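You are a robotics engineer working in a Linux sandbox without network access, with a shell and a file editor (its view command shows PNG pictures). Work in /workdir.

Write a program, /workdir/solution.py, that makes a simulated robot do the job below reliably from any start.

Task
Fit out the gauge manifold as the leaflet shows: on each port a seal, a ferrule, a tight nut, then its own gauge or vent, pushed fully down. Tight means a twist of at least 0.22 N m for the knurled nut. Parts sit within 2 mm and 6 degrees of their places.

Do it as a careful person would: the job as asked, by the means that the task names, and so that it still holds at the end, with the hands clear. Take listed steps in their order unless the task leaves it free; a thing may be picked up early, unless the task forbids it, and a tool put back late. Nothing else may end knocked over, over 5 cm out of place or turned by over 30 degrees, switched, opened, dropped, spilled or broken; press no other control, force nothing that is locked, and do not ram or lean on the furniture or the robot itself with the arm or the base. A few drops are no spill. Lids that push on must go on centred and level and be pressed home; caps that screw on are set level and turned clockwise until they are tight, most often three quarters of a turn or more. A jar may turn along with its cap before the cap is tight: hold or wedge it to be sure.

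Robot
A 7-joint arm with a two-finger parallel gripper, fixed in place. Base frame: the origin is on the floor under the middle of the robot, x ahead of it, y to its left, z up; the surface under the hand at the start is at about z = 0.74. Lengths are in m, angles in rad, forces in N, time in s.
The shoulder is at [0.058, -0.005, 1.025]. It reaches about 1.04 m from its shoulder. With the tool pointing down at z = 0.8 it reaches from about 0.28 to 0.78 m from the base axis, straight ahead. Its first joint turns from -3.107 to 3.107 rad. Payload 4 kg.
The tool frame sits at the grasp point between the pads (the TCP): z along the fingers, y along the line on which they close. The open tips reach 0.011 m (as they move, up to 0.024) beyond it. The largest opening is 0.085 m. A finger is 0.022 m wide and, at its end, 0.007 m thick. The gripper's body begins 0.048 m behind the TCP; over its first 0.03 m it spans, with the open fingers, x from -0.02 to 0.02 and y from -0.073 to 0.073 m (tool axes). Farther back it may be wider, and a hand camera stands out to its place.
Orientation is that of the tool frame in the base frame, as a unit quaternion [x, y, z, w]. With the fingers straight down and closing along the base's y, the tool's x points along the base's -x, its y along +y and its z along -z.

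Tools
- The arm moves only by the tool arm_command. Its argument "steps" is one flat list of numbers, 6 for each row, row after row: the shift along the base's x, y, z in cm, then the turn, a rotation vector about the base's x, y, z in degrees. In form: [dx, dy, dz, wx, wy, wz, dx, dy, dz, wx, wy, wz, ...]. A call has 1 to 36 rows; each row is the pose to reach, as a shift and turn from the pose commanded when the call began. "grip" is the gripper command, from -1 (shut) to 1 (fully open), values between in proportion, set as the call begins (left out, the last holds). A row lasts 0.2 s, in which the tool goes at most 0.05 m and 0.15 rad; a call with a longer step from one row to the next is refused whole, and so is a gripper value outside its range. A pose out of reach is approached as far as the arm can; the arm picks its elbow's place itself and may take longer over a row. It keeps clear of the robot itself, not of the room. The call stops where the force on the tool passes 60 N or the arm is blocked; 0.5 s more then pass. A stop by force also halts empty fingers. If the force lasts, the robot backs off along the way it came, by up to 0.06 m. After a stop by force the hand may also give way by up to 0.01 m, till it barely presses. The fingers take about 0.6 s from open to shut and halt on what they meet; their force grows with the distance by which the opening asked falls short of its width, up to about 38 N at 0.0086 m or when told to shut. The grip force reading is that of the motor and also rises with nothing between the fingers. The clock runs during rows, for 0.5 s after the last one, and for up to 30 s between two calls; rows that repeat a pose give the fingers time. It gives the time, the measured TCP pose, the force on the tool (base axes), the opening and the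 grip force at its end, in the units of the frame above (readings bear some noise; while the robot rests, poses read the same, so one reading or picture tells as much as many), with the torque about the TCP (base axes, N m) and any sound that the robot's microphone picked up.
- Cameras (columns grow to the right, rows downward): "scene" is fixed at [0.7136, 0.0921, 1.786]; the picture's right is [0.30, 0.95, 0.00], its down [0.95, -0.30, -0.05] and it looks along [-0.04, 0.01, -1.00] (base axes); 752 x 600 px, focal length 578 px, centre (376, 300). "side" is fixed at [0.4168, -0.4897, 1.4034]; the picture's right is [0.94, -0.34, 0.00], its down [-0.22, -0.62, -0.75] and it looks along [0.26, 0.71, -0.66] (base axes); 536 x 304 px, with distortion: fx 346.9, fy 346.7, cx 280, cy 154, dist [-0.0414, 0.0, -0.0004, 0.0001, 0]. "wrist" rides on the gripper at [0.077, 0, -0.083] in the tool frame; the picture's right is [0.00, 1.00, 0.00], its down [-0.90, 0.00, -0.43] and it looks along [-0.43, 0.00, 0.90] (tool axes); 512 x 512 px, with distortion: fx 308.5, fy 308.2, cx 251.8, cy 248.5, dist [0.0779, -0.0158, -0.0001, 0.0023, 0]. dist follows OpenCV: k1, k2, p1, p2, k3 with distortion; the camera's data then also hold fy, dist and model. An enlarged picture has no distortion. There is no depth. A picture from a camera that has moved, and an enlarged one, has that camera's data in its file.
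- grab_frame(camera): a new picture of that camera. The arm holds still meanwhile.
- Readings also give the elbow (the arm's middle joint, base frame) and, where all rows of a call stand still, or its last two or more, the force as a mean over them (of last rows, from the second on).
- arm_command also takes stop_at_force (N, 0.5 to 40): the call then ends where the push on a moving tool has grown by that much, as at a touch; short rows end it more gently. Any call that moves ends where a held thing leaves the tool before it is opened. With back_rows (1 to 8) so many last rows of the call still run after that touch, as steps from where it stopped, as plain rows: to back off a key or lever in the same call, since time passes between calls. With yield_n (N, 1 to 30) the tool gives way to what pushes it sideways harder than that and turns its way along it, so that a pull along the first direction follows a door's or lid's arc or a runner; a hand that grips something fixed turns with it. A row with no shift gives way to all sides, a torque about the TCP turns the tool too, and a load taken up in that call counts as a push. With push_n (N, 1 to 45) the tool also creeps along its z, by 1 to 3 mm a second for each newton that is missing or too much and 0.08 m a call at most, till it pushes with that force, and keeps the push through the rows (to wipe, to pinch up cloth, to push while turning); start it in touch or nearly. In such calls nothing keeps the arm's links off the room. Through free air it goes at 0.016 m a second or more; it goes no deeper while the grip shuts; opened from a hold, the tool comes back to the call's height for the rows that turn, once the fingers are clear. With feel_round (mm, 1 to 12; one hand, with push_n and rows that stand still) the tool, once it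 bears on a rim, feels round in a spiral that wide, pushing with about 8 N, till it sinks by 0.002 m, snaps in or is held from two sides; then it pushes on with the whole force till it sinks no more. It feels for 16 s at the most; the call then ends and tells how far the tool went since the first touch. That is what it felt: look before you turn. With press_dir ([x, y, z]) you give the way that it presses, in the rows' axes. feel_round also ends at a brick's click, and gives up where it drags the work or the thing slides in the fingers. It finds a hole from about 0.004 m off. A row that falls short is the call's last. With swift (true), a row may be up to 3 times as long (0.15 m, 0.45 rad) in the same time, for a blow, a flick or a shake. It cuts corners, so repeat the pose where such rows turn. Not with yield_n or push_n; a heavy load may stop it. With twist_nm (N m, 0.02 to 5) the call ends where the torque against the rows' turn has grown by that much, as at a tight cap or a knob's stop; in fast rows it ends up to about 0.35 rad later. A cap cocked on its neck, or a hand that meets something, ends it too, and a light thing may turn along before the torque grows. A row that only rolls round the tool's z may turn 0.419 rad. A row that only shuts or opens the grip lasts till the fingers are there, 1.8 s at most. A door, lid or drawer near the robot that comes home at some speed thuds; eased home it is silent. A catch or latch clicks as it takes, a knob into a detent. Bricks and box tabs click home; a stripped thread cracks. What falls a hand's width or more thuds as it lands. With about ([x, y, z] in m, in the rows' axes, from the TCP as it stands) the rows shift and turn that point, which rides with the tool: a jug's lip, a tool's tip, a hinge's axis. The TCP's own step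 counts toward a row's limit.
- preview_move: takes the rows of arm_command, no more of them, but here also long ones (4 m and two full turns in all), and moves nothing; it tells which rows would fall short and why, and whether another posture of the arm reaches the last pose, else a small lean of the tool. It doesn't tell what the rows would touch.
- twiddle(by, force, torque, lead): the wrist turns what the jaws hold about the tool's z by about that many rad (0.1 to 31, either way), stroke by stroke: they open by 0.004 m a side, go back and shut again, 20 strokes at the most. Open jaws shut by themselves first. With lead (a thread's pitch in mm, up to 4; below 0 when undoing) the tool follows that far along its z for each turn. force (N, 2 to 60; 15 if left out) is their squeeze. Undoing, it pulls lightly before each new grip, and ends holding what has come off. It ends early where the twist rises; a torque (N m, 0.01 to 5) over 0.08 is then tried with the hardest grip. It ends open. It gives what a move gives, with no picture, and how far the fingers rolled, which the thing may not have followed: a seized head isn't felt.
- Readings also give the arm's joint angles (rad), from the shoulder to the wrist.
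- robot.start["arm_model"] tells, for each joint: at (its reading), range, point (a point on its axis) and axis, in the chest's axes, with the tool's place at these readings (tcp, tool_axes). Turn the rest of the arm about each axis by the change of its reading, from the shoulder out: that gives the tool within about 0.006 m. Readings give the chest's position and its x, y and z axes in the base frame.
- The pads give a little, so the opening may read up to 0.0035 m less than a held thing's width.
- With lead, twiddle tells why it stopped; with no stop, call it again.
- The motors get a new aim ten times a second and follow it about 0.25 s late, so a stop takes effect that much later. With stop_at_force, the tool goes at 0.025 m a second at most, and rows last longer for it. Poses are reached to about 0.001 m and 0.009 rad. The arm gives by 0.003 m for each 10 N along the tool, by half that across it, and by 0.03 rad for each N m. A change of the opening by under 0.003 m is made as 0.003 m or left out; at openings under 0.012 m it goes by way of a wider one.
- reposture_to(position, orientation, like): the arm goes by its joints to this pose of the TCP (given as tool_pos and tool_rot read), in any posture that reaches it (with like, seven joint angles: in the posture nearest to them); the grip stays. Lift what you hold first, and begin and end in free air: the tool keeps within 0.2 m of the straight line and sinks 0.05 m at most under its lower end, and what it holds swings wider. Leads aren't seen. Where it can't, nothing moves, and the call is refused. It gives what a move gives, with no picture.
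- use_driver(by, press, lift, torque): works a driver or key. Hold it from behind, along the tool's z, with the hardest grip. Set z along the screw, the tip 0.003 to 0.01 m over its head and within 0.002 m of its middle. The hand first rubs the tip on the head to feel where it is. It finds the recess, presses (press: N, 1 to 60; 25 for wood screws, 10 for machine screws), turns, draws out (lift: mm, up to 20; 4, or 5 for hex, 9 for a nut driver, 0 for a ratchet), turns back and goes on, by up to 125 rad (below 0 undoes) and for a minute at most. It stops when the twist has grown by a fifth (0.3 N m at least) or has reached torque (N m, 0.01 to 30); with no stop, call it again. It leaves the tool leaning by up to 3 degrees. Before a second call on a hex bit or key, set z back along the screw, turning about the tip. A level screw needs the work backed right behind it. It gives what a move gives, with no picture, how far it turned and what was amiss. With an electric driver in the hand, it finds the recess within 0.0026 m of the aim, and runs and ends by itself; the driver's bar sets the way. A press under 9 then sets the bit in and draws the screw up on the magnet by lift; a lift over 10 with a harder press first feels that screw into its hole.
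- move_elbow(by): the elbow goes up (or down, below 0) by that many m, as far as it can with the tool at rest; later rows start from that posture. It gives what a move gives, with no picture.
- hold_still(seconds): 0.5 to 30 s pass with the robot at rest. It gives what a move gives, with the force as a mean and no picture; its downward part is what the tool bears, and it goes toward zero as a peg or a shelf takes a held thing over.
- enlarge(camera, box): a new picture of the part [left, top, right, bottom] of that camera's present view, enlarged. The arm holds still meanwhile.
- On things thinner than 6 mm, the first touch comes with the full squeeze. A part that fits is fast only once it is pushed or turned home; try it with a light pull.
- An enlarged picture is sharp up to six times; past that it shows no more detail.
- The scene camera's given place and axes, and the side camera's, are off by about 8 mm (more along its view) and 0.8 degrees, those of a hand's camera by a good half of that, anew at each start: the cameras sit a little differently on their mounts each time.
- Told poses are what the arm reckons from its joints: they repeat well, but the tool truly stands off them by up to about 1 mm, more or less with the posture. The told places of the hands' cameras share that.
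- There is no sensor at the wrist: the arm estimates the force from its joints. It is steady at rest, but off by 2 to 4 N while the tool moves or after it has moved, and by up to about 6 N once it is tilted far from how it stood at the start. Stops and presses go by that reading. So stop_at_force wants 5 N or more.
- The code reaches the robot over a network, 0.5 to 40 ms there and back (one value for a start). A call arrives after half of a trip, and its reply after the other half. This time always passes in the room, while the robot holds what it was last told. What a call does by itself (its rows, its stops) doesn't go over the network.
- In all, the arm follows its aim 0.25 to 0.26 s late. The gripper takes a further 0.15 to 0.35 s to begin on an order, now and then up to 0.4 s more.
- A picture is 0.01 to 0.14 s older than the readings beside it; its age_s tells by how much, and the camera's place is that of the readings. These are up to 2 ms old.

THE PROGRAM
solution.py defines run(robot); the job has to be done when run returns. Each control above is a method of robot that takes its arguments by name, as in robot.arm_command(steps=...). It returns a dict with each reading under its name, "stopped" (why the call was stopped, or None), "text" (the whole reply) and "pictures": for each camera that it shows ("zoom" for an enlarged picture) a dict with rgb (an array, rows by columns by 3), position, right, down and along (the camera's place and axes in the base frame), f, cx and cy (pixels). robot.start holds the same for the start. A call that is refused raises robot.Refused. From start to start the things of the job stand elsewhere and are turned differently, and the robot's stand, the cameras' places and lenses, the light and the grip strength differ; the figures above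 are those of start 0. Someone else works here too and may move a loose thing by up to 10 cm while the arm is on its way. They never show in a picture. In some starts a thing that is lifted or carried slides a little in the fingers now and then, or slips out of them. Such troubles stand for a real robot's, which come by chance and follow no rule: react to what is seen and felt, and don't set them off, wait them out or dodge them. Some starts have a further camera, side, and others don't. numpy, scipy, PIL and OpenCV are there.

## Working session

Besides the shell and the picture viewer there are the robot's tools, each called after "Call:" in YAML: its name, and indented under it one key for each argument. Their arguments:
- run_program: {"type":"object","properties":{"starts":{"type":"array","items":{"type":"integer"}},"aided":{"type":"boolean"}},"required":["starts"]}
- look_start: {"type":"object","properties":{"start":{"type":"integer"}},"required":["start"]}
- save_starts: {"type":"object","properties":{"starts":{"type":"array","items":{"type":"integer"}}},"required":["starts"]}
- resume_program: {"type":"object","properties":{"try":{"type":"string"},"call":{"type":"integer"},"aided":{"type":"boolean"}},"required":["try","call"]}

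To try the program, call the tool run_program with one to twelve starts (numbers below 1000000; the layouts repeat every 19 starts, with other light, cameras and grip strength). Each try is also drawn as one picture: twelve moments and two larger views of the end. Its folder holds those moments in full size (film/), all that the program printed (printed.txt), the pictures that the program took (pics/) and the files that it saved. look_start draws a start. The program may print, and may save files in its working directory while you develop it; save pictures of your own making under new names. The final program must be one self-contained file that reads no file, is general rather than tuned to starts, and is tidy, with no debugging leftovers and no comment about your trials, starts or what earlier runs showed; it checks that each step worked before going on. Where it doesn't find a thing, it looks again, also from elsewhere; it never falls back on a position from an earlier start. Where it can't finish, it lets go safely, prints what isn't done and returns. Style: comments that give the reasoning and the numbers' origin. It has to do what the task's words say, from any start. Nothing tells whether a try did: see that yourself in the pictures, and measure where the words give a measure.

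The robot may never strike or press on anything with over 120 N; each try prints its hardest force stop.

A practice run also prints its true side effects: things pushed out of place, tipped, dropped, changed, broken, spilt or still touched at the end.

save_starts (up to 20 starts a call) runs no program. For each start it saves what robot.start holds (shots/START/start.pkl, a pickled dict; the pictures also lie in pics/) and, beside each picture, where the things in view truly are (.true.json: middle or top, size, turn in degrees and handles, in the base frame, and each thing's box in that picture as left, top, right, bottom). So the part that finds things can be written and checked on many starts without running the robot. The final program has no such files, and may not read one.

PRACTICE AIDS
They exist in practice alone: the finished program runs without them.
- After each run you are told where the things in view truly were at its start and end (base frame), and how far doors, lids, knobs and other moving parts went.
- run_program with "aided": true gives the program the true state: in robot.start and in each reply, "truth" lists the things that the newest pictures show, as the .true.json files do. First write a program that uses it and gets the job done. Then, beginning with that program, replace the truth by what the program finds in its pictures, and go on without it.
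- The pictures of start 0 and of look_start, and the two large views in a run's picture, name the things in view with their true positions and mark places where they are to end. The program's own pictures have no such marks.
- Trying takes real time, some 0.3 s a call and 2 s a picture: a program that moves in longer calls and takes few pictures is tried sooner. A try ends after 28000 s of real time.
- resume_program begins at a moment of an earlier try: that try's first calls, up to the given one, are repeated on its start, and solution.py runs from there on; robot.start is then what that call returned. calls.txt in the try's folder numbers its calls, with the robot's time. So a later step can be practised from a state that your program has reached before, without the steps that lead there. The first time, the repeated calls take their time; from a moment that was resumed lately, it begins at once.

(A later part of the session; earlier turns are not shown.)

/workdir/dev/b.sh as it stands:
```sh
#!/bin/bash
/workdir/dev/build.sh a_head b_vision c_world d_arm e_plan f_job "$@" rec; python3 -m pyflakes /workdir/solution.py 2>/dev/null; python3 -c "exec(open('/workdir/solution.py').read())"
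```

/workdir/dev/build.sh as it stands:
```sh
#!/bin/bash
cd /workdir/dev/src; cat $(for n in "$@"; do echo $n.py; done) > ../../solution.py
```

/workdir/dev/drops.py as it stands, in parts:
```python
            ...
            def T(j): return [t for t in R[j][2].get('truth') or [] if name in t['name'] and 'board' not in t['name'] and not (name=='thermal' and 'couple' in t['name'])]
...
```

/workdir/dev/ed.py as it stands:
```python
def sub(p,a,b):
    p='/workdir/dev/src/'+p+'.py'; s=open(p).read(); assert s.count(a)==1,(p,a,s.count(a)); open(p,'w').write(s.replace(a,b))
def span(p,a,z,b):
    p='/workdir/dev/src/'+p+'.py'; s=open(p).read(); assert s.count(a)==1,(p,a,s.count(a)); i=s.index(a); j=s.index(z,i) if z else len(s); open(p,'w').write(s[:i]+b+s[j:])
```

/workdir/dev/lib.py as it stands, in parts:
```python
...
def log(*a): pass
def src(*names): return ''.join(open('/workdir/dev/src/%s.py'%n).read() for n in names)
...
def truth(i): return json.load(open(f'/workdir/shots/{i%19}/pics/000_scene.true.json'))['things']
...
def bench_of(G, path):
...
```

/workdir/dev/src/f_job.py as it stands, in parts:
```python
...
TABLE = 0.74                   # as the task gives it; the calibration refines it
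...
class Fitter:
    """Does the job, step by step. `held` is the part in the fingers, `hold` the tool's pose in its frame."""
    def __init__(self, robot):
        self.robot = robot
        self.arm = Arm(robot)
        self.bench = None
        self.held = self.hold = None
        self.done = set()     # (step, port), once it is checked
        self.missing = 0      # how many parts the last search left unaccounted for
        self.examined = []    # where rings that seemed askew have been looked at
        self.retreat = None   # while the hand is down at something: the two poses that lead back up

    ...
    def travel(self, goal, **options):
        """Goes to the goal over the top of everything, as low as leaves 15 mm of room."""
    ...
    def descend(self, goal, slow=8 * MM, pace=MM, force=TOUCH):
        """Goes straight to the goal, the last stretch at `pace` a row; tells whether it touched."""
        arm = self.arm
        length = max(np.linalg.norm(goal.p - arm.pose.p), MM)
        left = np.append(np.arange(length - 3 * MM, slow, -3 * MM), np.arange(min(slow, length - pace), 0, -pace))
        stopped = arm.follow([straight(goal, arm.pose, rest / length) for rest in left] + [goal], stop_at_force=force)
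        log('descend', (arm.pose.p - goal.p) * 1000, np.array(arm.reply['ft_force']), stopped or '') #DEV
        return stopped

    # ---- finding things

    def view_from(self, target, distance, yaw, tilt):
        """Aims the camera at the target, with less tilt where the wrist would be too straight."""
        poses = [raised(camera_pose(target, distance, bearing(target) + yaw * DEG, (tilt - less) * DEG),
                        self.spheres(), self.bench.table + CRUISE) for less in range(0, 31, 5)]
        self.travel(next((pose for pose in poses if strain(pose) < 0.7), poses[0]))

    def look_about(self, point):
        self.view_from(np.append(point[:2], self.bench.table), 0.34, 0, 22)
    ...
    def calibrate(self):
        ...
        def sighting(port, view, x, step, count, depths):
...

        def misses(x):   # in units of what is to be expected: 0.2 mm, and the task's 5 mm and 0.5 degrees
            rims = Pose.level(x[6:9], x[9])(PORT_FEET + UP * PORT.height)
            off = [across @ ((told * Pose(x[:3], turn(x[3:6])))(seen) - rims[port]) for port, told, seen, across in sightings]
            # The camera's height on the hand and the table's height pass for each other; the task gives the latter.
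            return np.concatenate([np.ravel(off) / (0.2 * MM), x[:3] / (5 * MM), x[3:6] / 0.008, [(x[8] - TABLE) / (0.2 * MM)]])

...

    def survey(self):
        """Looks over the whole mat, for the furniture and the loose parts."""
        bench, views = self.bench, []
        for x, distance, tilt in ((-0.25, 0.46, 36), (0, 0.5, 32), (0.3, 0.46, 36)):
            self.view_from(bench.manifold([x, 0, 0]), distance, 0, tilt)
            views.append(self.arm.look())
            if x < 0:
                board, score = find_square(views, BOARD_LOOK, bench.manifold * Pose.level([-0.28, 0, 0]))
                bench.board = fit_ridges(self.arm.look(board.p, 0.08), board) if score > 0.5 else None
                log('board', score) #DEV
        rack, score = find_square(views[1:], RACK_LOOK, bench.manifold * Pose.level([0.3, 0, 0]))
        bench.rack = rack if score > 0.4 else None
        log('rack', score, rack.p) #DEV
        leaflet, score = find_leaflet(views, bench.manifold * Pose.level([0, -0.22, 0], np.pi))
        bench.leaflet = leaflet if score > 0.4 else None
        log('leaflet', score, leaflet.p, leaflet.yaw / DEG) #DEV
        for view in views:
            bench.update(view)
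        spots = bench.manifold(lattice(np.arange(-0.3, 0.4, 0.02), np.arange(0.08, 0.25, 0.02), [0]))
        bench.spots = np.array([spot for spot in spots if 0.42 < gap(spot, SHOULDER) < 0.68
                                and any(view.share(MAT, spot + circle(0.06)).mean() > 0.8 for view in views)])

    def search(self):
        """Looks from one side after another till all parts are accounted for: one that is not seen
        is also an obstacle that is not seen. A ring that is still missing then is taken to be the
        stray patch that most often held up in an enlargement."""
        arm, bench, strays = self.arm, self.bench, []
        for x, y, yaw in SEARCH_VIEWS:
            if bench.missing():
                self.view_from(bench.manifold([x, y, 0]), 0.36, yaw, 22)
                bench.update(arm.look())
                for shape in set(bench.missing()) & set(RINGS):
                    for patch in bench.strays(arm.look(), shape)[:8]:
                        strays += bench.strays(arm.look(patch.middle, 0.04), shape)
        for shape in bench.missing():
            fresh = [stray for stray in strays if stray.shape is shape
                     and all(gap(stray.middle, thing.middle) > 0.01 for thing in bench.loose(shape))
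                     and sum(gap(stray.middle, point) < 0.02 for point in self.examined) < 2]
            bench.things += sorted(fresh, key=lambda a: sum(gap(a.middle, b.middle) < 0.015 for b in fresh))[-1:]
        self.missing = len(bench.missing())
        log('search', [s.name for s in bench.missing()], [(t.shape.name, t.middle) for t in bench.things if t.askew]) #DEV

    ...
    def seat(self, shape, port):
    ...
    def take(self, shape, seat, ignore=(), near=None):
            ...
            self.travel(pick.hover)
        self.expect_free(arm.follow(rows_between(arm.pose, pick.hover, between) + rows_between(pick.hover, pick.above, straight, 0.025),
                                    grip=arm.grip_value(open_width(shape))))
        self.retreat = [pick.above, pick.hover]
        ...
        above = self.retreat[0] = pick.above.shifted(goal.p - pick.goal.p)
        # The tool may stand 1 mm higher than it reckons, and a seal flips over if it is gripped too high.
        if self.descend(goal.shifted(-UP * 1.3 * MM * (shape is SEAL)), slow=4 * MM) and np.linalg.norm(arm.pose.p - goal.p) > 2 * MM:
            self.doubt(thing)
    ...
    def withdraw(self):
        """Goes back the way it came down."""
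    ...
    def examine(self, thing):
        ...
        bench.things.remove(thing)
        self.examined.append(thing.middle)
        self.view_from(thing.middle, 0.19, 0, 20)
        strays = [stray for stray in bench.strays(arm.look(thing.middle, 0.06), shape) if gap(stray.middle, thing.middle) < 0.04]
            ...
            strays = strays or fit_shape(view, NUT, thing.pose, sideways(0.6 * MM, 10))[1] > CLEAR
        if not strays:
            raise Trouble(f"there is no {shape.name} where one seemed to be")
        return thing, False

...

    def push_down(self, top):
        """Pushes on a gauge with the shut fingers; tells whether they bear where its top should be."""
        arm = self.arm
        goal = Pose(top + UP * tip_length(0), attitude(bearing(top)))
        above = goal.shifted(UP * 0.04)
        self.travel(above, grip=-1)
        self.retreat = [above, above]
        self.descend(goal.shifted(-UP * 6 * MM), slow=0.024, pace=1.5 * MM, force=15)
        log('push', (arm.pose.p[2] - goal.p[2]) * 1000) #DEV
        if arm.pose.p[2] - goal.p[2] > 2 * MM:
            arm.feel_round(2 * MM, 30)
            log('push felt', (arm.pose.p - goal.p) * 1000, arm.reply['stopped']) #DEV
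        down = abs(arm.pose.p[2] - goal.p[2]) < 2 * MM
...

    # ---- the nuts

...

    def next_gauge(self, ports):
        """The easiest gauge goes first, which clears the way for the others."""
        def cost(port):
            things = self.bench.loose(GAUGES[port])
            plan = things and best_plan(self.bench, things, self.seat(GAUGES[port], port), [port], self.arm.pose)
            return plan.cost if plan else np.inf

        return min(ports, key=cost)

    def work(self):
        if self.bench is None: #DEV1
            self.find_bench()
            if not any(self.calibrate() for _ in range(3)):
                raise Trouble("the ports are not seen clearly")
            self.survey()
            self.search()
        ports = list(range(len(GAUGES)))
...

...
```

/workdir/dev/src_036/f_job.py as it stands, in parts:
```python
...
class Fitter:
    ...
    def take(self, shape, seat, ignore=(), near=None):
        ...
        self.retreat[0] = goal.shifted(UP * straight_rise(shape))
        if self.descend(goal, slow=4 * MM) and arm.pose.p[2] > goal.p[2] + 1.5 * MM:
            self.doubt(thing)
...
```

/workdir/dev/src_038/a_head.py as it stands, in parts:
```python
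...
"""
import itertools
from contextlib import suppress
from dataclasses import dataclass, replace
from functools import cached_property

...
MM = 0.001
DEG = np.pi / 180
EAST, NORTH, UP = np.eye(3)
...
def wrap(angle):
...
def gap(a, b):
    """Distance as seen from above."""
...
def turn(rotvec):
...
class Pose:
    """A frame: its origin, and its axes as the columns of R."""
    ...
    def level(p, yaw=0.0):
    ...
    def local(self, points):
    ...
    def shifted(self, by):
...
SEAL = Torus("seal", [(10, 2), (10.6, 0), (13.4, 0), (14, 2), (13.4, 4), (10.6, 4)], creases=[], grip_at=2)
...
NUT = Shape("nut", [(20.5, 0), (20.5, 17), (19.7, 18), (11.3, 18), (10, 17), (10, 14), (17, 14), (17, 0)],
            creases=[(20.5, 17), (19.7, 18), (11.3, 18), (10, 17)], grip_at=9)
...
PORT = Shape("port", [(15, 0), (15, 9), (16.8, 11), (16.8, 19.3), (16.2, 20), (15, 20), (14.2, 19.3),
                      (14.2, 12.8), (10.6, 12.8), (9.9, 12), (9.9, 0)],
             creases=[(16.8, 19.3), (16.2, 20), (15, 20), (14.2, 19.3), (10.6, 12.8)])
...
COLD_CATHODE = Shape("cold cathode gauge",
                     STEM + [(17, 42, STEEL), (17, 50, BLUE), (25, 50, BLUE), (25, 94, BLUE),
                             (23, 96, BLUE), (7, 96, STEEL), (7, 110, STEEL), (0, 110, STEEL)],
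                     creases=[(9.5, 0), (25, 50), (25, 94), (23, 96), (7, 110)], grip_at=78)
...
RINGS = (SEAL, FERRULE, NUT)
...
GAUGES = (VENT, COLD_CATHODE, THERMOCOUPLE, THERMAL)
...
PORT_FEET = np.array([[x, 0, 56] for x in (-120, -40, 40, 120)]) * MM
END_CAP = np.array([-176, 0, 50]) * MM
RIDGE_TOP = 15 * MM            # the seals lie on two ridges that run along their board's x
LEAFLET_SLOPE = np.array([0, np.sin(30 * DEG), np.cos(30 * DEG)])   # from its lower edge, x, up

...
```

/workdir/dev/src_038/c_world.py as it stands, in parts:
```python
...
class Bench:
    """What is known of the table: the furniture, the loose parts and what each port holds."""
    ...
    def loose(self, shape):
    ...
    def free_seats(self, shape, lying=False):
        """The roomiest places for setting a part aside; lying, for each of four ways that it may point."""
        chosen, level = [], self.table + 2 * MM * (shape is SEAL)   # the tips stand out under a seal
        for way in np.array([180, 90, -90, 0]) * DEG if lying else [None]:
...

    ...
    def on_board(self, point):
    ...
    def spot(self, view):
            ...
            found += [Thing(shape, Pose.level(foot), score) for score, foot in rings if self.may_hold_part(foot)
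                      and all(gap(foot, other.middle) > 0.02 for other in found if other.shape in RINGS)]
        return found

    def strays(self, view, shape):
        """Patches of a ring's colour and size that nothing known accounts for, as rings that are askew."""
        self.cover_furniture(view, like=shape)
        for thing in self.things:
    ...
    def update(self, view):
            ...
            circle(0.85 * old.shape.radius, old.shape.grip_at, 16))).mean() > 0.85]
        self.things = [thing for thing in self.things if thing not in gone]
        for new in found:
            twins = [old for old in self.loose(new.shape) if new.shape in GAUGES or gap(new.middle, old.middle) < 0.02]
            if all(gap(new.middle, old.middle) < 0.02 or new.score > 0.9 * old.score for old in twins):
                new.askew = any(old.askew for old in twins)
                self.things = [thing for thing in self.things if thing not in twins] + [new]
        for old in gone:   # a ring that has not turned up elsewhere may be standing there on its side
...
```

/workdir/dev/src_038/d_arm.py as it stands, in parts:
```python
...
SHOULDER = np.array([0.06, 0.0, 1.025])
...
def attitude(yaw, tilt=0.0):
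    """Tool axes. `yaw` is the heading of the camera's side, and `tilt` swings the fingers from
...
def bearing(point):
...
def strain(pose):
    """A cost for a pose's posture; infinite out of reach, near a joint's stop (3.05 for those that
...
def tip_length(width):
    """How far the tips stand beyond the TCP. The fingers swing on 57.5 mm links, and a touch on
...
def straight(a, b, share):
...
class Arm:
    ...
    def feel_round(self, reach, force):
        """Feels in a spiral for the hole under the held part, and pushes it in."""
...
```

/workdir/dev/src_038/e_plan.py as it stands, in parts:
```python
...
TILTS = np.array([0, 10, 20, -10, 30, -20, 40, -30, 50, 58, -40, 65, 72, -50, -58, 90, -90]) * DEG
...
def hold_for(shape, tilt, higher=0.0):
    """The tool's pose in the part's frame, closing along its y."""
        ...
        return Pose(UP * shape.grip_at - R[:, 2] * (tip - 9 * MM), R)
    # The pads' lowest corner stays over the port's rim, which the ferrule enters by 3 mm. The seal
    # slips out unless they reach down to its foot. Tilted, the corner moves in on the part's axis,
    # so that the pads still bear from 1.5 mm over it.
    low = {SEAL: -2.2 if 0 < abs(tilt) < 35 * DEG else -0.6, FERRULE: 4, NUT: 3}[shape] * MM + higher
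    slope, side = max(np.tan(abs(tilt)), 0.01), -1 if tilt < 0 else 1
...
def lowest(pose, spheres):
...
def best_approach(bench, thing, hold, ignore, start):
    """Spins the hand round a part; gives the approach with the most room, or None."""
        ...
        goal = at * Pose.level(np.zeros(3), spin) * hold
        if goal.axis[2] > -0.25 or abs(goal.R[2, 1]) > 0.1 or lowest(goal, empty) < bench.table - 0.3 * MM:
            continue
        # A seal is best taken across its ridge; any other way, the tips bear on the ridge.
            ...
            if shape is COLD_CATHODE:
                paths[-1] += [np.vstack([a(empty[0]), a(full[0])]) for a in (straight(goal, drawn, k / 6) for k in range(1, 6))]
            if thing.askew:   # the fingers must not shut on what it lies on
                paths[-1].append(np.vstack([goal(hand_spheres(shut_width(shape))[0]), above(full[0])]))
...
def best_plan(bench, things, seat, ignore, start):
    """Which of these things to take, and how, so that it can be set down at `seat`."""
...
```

View /workdir/v/a.png

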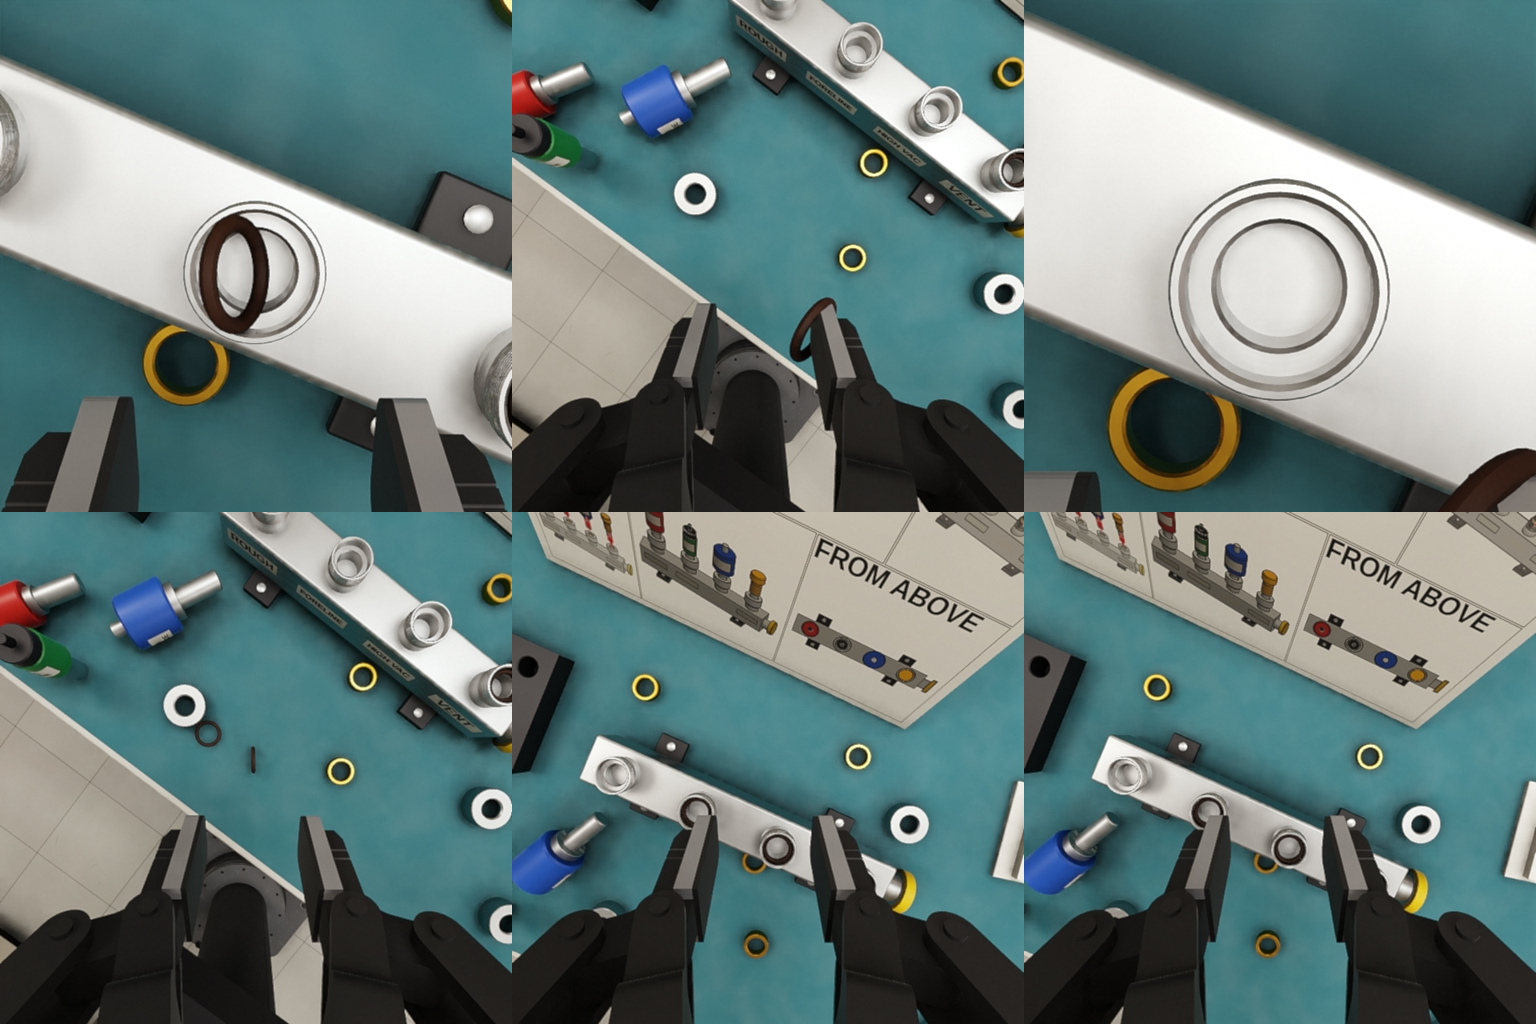

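```bash
cd /workdir; cat > dev/e8.py <<'E'
import sys; sys.path.insert(0,'dev')
from ed import *
sub('a_head','import itertools\nfrom contextlib import suppress\n','import itertools\nfrom contextlib import suppress\nfrom copy import copy\n')
# touch calibration
span('f_job','        def misses(x):','    def survey(self):','''        def misses(x, table):   # in units of what is to be expected: 0.2 mm, and the task's 5 mm and 0.5 degrees
            rims = Pose.level(x[6:9], x[9])(PORT_FEET + UP * PORT.height)
            off = [across @ ((told * Pose(x[:3], turn(x[3:6])))(seen) - rims[port]) for port, told, seen, across in sightings]
            return np.concatenate([np.ravel(off) / (0.2 * MM), x[:3] / (5 * MM), x[3:6] / 0.008, [(x[8] - table) / (0.02 * MM)]])

        # The camera's height on the hand and the table's height pass for each other. The task gives
        # the latter roughly; a touch then gives it as the arm reckons it, which may be 1 mm off.
        x = np.concatenate([self.arm.mount, self.bench.manifold.p, [self.bench.manifold.yaw]])
        for rough, search in ((True, (0.6 * MM, 28, 2)), (False, (0.3 * MM, 4, 0))):
            table = TABLE if rough else self.feel_table(Pose.level(x[6:9], x[9]))
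            sightings = [sighting(port, view, x, *search) for port, view in shots]
            x = least_squares(misses, x, x_scale=MM, loss="soft_l1", args=[table]).x
        log('cal', (x * 1000).round(2), 'miss', (misses(x, table)[:-7] * 0.2).round(1)) #DEV
        self.arm.mount, self.bench = x[:6], Bench(Pose.level(x[6:9], x[9]))
        return np.median(np.abs(misses(x, table)[:-7])) < 2

    def feel_table(self, manifold):
        """The table's height, by a touch on the bar between the middle ports, closing along it."""
        top = manifold(PORT_FEET.mean(0))
        height = self.bear_on(top, bearing(top) + wrap(2 * (manifold.yaw + np.pi / 2 - bearing(top))) / 2)
        self.withdraw()
        log('touch', height * 1000) #DEV
        return manifold.p[2] + height if abs(height) < 3 * MM else TABLE

''')
sub('f_job','''    # ---- finding things
''','''    def bear_on(self, top, yaw):
        """Presses with the shut fingers where a top should be; gives how much higher they bear."""
        goal = Pose(top + UP * tip_length(0), attitude(yaw))
        above = goal.shifted(UP * 0.04)
        self.travel(above, grip=-1)
        self.retreat = [above, above]
        self.descend(goal.shifted(-UP * 6 * MM), slow=0.024, pace=1.5 * MM, force=15)
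        return self.arm.pose.p[2] - goal.p[2]

    # ---- finding things
''')
span('f_job','    def push_down(self, top):','    # ---- the nuts','''    def push_down(self, top):
        """Pushes on a gauge; tells whether the fingers bear where its top should be."""
        height = self.bear_on(top, bearing(top))
        log('push', height * 1000) #DEV
        if height > 2 * MM:
            self.arm.feel_round(2 * MM, 30)
            height = self.arm.pose.p[2] - tip_length(0) - top[2]
            log('push felt', height * 1000, self.arm.reply['stopped']) #DEV
        self.withdraw()
        return abs(height) < 2 * MM

''')
sub('f_job','''        # The tool may stand 1 mm higher than it reckons, and a seal flips over if it is gripped too high.
        if self.descend(goal.shifted(-UP * 1.3 * MM * (shape is SEAL)), slow=4 * MM) and''','''        if self.descend(goal, slow=4 * MM) and''')
sub('e_plan','''    # The pads' lowest corner stays over the port's rim, which the ferrule enters by 3 mm. The seal
    # slips out unless they reach down to its foot. Tilted, the corner moves in on the part's axis,
    # so that the pads still bear from 1.5 mm over it.
    low = {SEAL: -2.2 if 0 < abs(tilt) < 35 * DEG else -0.6,''','''    # The pads' lowest corner stays over the port's rim, which the ferrule enters by 3 mm. The seal
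    # flips out unless they reach down to its foot; much deeper, they would also grip its ridge.
    # Tilted, the corner moves in on the part's axis, so that the pads still bear from 1.5 mm over it.
    low = {SEAL: -2.2 if 0 < abs(tilt) < 35 * DEG else -0.8,''')
sub('e_plan','''or lowest(goal, empty) < bench.table - 0.3 * MM:
''','''or lowest(goal, empty) < bench.table - 0.3 * MM or strain(goal) == np.inf:
''')
sub('c_world','self.table + 2 * MM * (shape is SEAL)','self.table + MM * (shape is SEAL)')
# seals off their ridges
sub('c_world','''                      and all(gap(foot, other.middle) > 0.02 for other in found if other.shape in RINGS)]
        return found
''','''                      and all(gap(foot, other.middle) > 0.02 for other in found if other.shape in RINGS)]
        for thing in found:   # a seal beside the ridges is not as high as it was taken to be
            if thing.shape is SEAL and self.on_board(thing.middle):
                thing.askew = abs(abs(self.board.local(thing.middle)[1]) - RIDGE_Y) > 7 * MM
        return found
''')
sub('a_head','''RIDGE_TOP = 15 * MM            # the seals lie on two ridges that run along their board's x
''','''RIDGE_Y, RIDGE_TOP = 30 * MM, 15 * MM   # the seals lie on two ridges that run along their board's x
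''')
sub('c_world','''        self.things = [thing for thing in self.things if thing not in gone]
        for new in found:
''','''        doubted = [old for old in self.things if old.askew]
        self.things = [thing for thing in self.things if thing not in gone]
        for new in found:
            new.askew |= any(old.shape is new.shape and gap(new.middle, old.middle) < 0.02 for old in doubted)
''')
sub('c_world','''                new.askew = any(old.askew for old in twins)
''','')
# only false alarms are remembered
sub('f_job','''        self.examined.append(thing.middle)
''','')
sub('f_job','''        if not strays:
            raise Trouble''','''        if not strays:
            self.false_alarms.append(thing.middle)
            raise Trouble''')
sub('f_job','self.examined = []    # where rings that seemed askew have been looked at','self.false_alarms = []   # where a close look found no ring')
sub('f_job','for point in self.examined)','for point in self.false_alarms)')
span('f_job','    def next_gauge(self, ports):','    def work(self):','''    def next_gauge(self, ports):
        """First goes a gauge that the others would box in once they are fitted. Else the easiest
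        does, which clears the way for the others."""
        def cost(bench, port):
            things = bench.loose(GAUGES[port])
            plan = things and best_plan(bench, things, self.seat(GAUGES[port], port), [port], self.arm.pose)
            return plan.cost if plan else np.inf

        def boxed_in(port):
            full = copy(self.bench)
            full.fitted, full.things = [[NUT, gauge] for gauge in GAUGES], full.loose(GAUGES[port])
            return cost(full, port) == np.inf

        return min(ports, key=lambda port: cost(self.bench, port) - 100 * boxed_in(port))

''')
E
python3 dev/e8.py; dev/b.sh; python3 - <<'E'
import sys; sys.path.insert(0,'dev')
from lib import *
exec(src('a_head','b_vision','c_world','d_arm','e_plan','f_job'))
import re
# how far on-ridge seals are seen from their ridge line
out=[]
for d in sorted(glob.glob('runs/03[468]_*')):
    st=sorted(glob.glob(d+'/state_*.txt'))
    if not st: continue
    b,_=bench_of(globals(),st[0])
    out.append(' '.join('%.1f'%((abs(b.board.local(t.middle)[1])-0.03)*1000) for t in b.loose(SEAL)))
print(' | '.join(out))
class R: start={'tool_pos':[0.5,0,1],'tool_rot':[0,1,0,0],'width':0.05,'joint angles':[0]*7,'stopped':None}
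st=[s for s in sorted(glob.glob('runs/038_start71/state_*.txt'))]
f=Fitter(R); f.bench,_=bench_of(globals(),st[-4]); print([t.shape.name for t in f.bench.things]); t0=time.time(); print(f.next_gauge([0,1,2,3]),time.time()-t0)
E
```

```text
1.4 -2.3 -2.2 2.9 | -1.4 -1.0 0.2 1.1 | 2.3 -2.5 2.7 -3.0 | -1.4 -1.9 1.3 0.6 | 0.2 -0.1 -2.3 1.1 | -2.6 2.0 -1.6 1.0 | 0.9 0.4 -1.9 -2.3 | 3.0 3.1 -3.9 -3.9 | -3.2 2.0 -3.2 2.7 | -5.0 3.4 -4.2 4.3 | -0.9 0.8 0.1 -0.5 | 0.3 -1.1 -0.3 0.9 | -2.0 -1.0 -0.3 2.4 | 0.3 -1.0 -0.4 2.0 | -0.8 -0.3 -0.9 2.4 | -3.9 4.0 -3.6 3.6 | -0.3 -0.4 0.8 -1.5 | -2.5 -2.4 2.2 2.2 | 1.8 -2.4 -2.7 2.7 | -2.6 -2.5 1.6 3.0 | 2.7 -2.6 2.3 -3.5 | 0.3 -0.8 0.3 -0.9 | -1.9 -2.7 1.5 2.0 | 0.6 -1.2 -1.6 1.0 | -2.6 4.5 -4.1 3.0 | 1.3 -1.8 1.5 -1.0 | 0.5 -1.1 -1.6 1.0 | -2.4 -1.1 1.0 2.8 | -0.7 -1.1 1.0 3.4 | -2.5 -2.5 2.6 2.5 | -0.2 -0.5 -2.0 1.9 | -4.8 -4.2 4.0 4.5 | -2.7 1.9 -2.3 2.4 | -3.6 -3.1 2.5 1.9 | -0.0 0.1 -1.2 1.2 | 0.1 -0.6 -0.3 -0.6
['vent fitting', 'cold cathode gauge', 'thermocouple gauge', 'thermal gauge']
3 2.5689187049865723
```

```bash
cd /workdir; cat > dev/t24.py <<'E'
import sys; sys.path.insert(0,'dev')
from lib import *
exec(src('a_head','b_vision','c_world','d_arm','e_plan','f_job'))
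from drops import light
out=[]
for d in sorted(glob.glob('runs/03[468]_*')):
    st=sorted(glob.glob(d+'/state_*.txt'))
    if not st: continue
    b,_=bench_of(globals(),st[0]); i=int(d.split('start')[1]); T=[t for t in truth(i) if t['name']=='rubber seal']
    c=np.mean([t['centre'] for t in T],0)
    e=[min((t.middle-x['centre'] for x in T),key=np.linalg.norm) for t in b.loose(SEAL)]
    print(d[5:],'board',((b.board.p-c)[:2]*1000).round(1),'yaw %.1f'%(wrap(2*(b.board.yaw-np.radians(T[0]['yaw']+90)))/2/DEG),'seals',(np.mean(e,0)[:2]*1000).round(1))
E
python3 dev/t24.py; grep -A3 "===== .* gauge\|===== vent" runs/038_start71/log.txt | grep -v travel| cut -c1-200 | head -20
```

```text
034_start29 board [ 0.7 -0. ] yaw 0.2 seals [0.4 2.2]
034_start30 board [-0.4 -1.2] yaw 0.2 seals [-1.3 -0.3]
034_start31 board [ 0.8 -0.5] yaw -0.6 seals [-2.3  1.4]
034_start32 board [ 1.1 -1.2] yaw 0.3 seals [-0.7  1. ]
034_start33 board [0.5 0.3] yaw 0.9 seals [0.9 1.2]
034_start34 board [0.5 1.4] yaw 0.5 seals [-0.1  3.3]
034_start35 board [-0.8 -1.2] yaw -0.2 seals [-1.4  0. ]
034_start36 board [ 1.9 -1.6] yaw -0.5 seals [0.  1.5]
034_start37 board [ 3.9 -0.5] yaw 0.9 seals [0.8 2.9]
034_start38 board [ 0.8 -4. ] yaw 1.7 seals [-0.5  0.3]
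034_start39 board [-0.   0.1] yaw -0.4 seals [-1.3  1.6]
034_start40 board [1.4 0.4] yaw 0.1 seals [-0.8  1.3]
036_start41 board [ 0.2 -0.4] yaw -1.4 seals [1.2 0.5]
036_start42 board [0. 0.] yaw -0.8 seals [0. 1.]
036_start43 board [1.9 0. ] yaw 0.3 seals [0.9 0.6]
036_start44 board [ 0.1 -1.9] yaw 0.1 seals [-0.8  1.8]
036_start45 board [-0.4 -1.7] yaw -0.4 seals [-1.6 -0.5]
036_start46 board [ 0.8 -0.4] yaw -0.2 seals [2.6 1.5]
036_start47 board [ 0.9 -1.1] yaw -0.1 seals [-0.4  1.1]
036_start48 board [ 0.6 -1. ] yaw 0.3 seals [-0.7  1.2]
036_start49 board [-0.2 -1.7] yaw 0.2 seals [-1.5  1.1]
036_start50 board [-0.7 -0.6] yaw -1.3 seals [1.8 0. ]
036_start56 board [0.4 1.2] yaw 0.4 seals [-0.2  3.4]
036_start59 board [-0.5 -1. ] yaw -0.1 seals [-1.7  0.2]
038_start57 board [ 1.1 -1.7] yaw 2.2 seals [-0.8  2.1]
038_start58 board [ 1.2 -2.1] yaw 0.1 seals [ 0.9 -0.2]
038_start59 board [-0.4 -1. ] yaw -0.0 seals [-1.7  0.2]
038_start60 board [ 1.  -0.4] yaw -1.1 seals [1.3 1.5]
038_start62 board [ 1.8 -0.5] yaw -0.0 seals [0.9 0.7]
038_start63 board [0.9 0.9] yaw 0.4 seals [-0.   3.4]
038_start64 board [ 0.9 -1.6] yaw -0.2 seals [-0.  -0.1]
038_start65 board [-3.1  0.1] yaw 0.3 seals [1.3 0.7]
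038_start66 board [ 0.2 -1.5] yaw -0.2 seals [-0.7  0.7]
038_start69 board [ 1.5 -1.7] yaw -0.8 seals [-1.   0.5]
038_start71 board [0.1 1.1] yaw 0.7 seals [0.1 1.7]
038_start75 board [ 1.1 -1.3] yaw 0.3 seals [ 0.2 -1. ]
[423] ===== thermal gauge 3
[423] plan thermal gauge [0.5444 0.2522 0.7943] tilt 0 higher 0 room 46.87 30.46 cost 0.06377
[425] things cold ca(0.749 0.149 0.82) thermoc(0.558 0.422 0.87) vent fi(0.639 0.261 0.96) thermal(0.545 0.254 0.93)
--
[443] ===== vent fitting 0
[443] plan vent fitting [0.6386 0.2608 0.7863] tilt 0 higher 0 room 16.41 47 cost 0.07637
[445] things cold ca(0.749 0.149 0.82) thermoc(0.558 0.422 0.87) vent fi(0.639 0.261 0.95)
--
[464] ===== thermocouple gauge 2
[464] plan thermocouple gauge [0.5583 0.422  0.7928] tilt 0 higher 0 room 58.78 16.36 cost 0.2177
[466] things cold ca(0.749 0.149 0.82) thermoc(0.558 0.423 0.83)
--
[484] ===== cold cathode gauge 1
[484] TROUBLE there is no room to take the cold cathode gauge
[486] things cold ca(0.749 0.149 0.92)
```

```bash
cd /workdir; cat > dev/t25.py <<'E'
import sys; sys.path.insert(0,'dev')
from lib import *
exec(src('a_head','b_vision','c_world','d_arm','e_plan','f_job'))
st=sorted(glob.glob('runs/038_start71/state_*.txt'))
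start=Pose(np.array([0.5,0,1.1]),attitude(0,0.4))
for s in (st[0],st[8],st[-4],st[-1]):
    b,_=bench_of(globals(),s); t=b.loose(COLD_CATHODE)[0]
    print(s,b.manifold.local(t.middle),b.leaflet.p,b.leaflet.yaw/DEG,b.leaflet.local(t.middle),gap(t.middle,SHOULDER))
    p=best_plan(b,[t],Pose.level(b.ports[1]),[1],start); print('  plan',p and (p.tilt/DEG,p.pick.room,p.cost))
    for tilt in TILTS:
        a=best_approach(b,t,hold_for(COLD_CATHODE,tilt),[t],start)
        if a: print('   ',round(tilt/DEG),round(a.goal.yaw/DEG),'%.1f'%(a.room*1000),end=';')
    print()
E
python3 dev/t25.py; grep -h "plan cold\|aside cold\|leaflet" runs/0*_start{14,33,52}/log.txt | cut -c1-200
```

```text
runs/038_start71/state_0027.txt [ 0.089 -0.064  0.055] [ 0.833 -0.031  0.74 ] -88.93204608458042 [-0.181 -0.081  0.055] 0.7050649708159021
  plan None

runs/038_start71/state_0170.txt [ 0.089 -0.064  0.055] [ 0.833 -0.031  0.74 ] -88.93204608458042 [-0.181 -0.081  0.055] 0.7050649708159021
  plan None

runs/038_start71/state_0423.txt [ 0.089 -0.064  0.055] [ 0.833 -0.031  0.74 ] -88.93204608458042 [-0.181 -0.081  0.055] 0.7050649708159021
  plan None

runs/038_start71/state_0484.txt [ 0.089 -0.064  0.055] [ 0.833 -0.031  0.74 ] -88.93204608458042 [-0.181 -0.081  0.055] 0.7050649708159021
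  plan None

[27] leaflet 0.8262 [ 0.8337 -0.0327  0.7397] -89.06
[539] plan cold cathode gauge [0.7485 0.149  0.7947] tilt 10 higher 0 room 8.13 12.84 cost 0.5846
[541] plan cold cathode gauge [0.7497 0.1495 0.7947] tilt 10 higher 0 room 9.3 12.84 cost 0.3913
[27] leaflet 0.8314 [ 0.8337 -0.0324  0.7399] -89.01grep: runs/0*_start14/log.txt: No such file or directory
grep: runs/0*_start52/log.txt: No such file or directory
```

View /workdir/runs/038_start71/p0486_zoom.jpg

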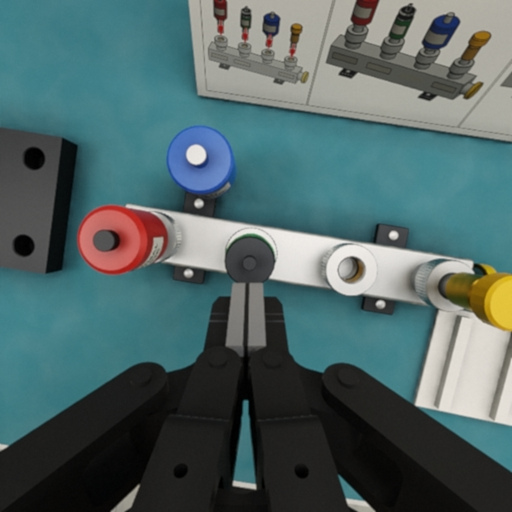

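```bash
cd /workdir; cat > dev/e9.py <<'E'
import sys; sys.path.insert(0,'dev')
from ed import *
sub('e_plan','''                paths[-1] += [np.vstack([a(empty[0]), a(full[0])]) for a in (straight(goal, drawn, k / 6) for k in range(1, 6))]
''','''                slid = [straight(goal, drawn, k / 6) if excess else above for k in range(1, 6)]
                paths[-1] += [np.vstack([pose(empty[0]), pose(full[0])]) for pose in slid]
''')
sub('c_world','RIDGE_Y) > 7 * MM','RIDGE_Y) > 8 * MM')
E
python3 dev/e9.py; dev/b.sh; python3 dev/t25.py | tail -4; python3 dev/t5.py $(seq 0 18) 2>&1 | cut -c1-170 | grep -v lying
```

```text
    10 10 23.9;    20 10 18.1;    -10 -80 13.0;    30 -50 13.7;    -20 110 13.2;    40 -50 13.5;    -30 120 12.4;    50 -50 7.3;    58 50 1.5;    -40 -100 4.4;    -50 170 0.8;
runs/038_start71/state_0484.txt [ 0.089 -0.064  0.055] [ 0.833 -0.031  0.74 ] -88.93204608458042 [-0.181 -0.081  0.055] 0.7050649708159021
  plan (np.float64(10.0), np.float64(0.009456582248210908), np.float64(0.46928151301830356))
    10 0 9.5;
0 0/10/22 0/10/22 0/10/22 0/10/22 | 0/32/22 0/40/22 0/9/22 0/5/22 | 0/24/21 0/17/21 0/60/21 10/36/16 | 30/44/47 40/9/13 0/12/13 0/32/25 4s
1 0/10/22 0/10/22 0/10/22 0/10/22 | 0/16/22 -10/24/22 10/34/22 0/2/22 | 0/24/21 0/12/21 -10/36/20 -10/78/20 | 0/109/47 10/15/14 40/77/14 0/44/17 6s
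2 0/10/22 0/10/22 0/10/22 0/10/22 | 0/19/22 0/32/22 0/11/22 0/16/22 | 0/14/21 0/13/21 0/33/21 0/63/21 | NONE 65/3/47 0/21/13 40/62/13 4s
3 0/10/22 0/10/22 0/10/22 0/6/22 | 0/20/22 0/11/22 0/45/22 0/9/22 | 0/39/21 0/10/20 0/64/20 0/19/21 | 0/37/47 0/49/13 0/43/16 20/44/16 5s
4 0/10/22 0/10/22 0/10/22 0/10/22 | 0/16/22 -10/11/22 -10/21/22 0/10/22 | 0/20/21 0/15/21 0/14/21 -10/39/21 | 0/50/47 0/17/13 0/88/13 0/73/25 5s
5 0/10/22 0/10/22 0/10/22 0/10/22 | 0/12/22 30/13/22 0/2/22 40/6/22 | 0/24/21 0/69/21 0/42/21 0^/3/21 | 0/35/47 0/74/17 10/27/14 0/59/25 8s
6 0/10/22 0/10/22 0/10/22 0/10/22 | 0/20/22 0/16/22 10/18/22 0/8/22 | 0/14/21 0/12/21 0/59/21 0/11/21 | 0/19/47 50/43/36 0/113/13 0/40/25 4s
7 0/10/22 0/10/22 0/10/22 0/10/14 | 0/29/22 0/14/22 0/27/22 0/47/12 | 0/13/21 0/76/21 0/43/21 0/51/8 | 40/57/47 10/15/14 50/81/30 10/17/12 4s
8 0/10/22 0/10/22 0/10/22 0/10/22 | 0/23/22 0/10/22 10/16/22 20/15/22 | 0/13/21 0/14/21 0/20/21 -10/88/21 | 0/17/47 0/85/20 0/29/16 0/97/29 4s
9 0/10/22 0/10/22 0/10/22 0/10/22 | 0/10/22 10/13/22 10/10/22 0/9/22 | 0/17/21 0/20/21 0/23/21 0/97/21 | 0/51/47 40/33/13 0/122/13 10/15/15 5s
10 0/10/22 0/10/22 0/10/22 0/10/22 | 0/12/22 0/19/22 0/45/22 50/8/18 | 0/21/21 0/26/21 0/60/21 20/76/21 | 30/52/47 0/67/13 0/143/13 10/37/15 4s
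11 0/10/22 0/10/22 0/10/22 0/10/22 | 0/29/22 -10/12/22 0/8/22 0/11/22 | 0/23/21 0/59/21 0/12/21 10/11/21 | 20/37/47 0/70/17 0/34/13 0/29/25 6s
12 0/10/22 0/10/22 0/10/22 0/10/22 | 0/13/22 0/37/22 10/21/22 0/4/22 | 0/17/21 0/13/21 0/34/21 -10/98/21 | NONE NONE 0/24/41 72/11/36 5s
13 0/10/22 0/10/22 0/10/22 0/10/22 | 0/19/22 0/15/22 10/16/22 0/9/22 | 0/12/21 0/56/21 20/21/21 10/5/21 | 0/43/47 30/19/14 0/57/13 0/19/20 5s
14 0/10/22 0/10/22 0/10/22 0/10/22 | 0/24/22 0/68/22 0/11/22 30/7/22 | 0/26/21 0/13/21 0/28/21 0/62/21 | 0/28/47 10/24/12 0/56/13 0/82/25 4s
15 0/10/22 0/10/22 0/10/22 0/9/22 | 0/27/22 0/20/22 0/12/22 10/6/22 | 0/34/21 0/76/21 0/9/21 -10/92/21 | 0/98/47 10/33/12 0/55/13 20/43/14 4s
16 0/10/22 0/10/22 0/10/22 10/8/20 | 0/12/22 0/11/22 0/10/22 0/37/22 | 0/15/21 0/32/21 0/35/21 0/87/21 | 30/54/47 0/31/23 0/39/13 0/85/25 5s
17 0/10/22 0/10/22 0/10/22 0/10/22 | 0/14/22 0/16/22 -10/23/22 0/7/22 | 0/12/21 0/21/21 10/92/21 -10/57/21 | 0/80/47 0/77/13 0/24/13 0/61/25 5s
18 0/10/22 0/10/22 0/7/8 0/10/22 | 0/64/22 0/18/22 0/16/7 30/15/22 | 0/40/21 0/21/20 0/48/2 20/76/21 | 0/7/47 0/62/14 30/50/14 40/53/20 8s
```

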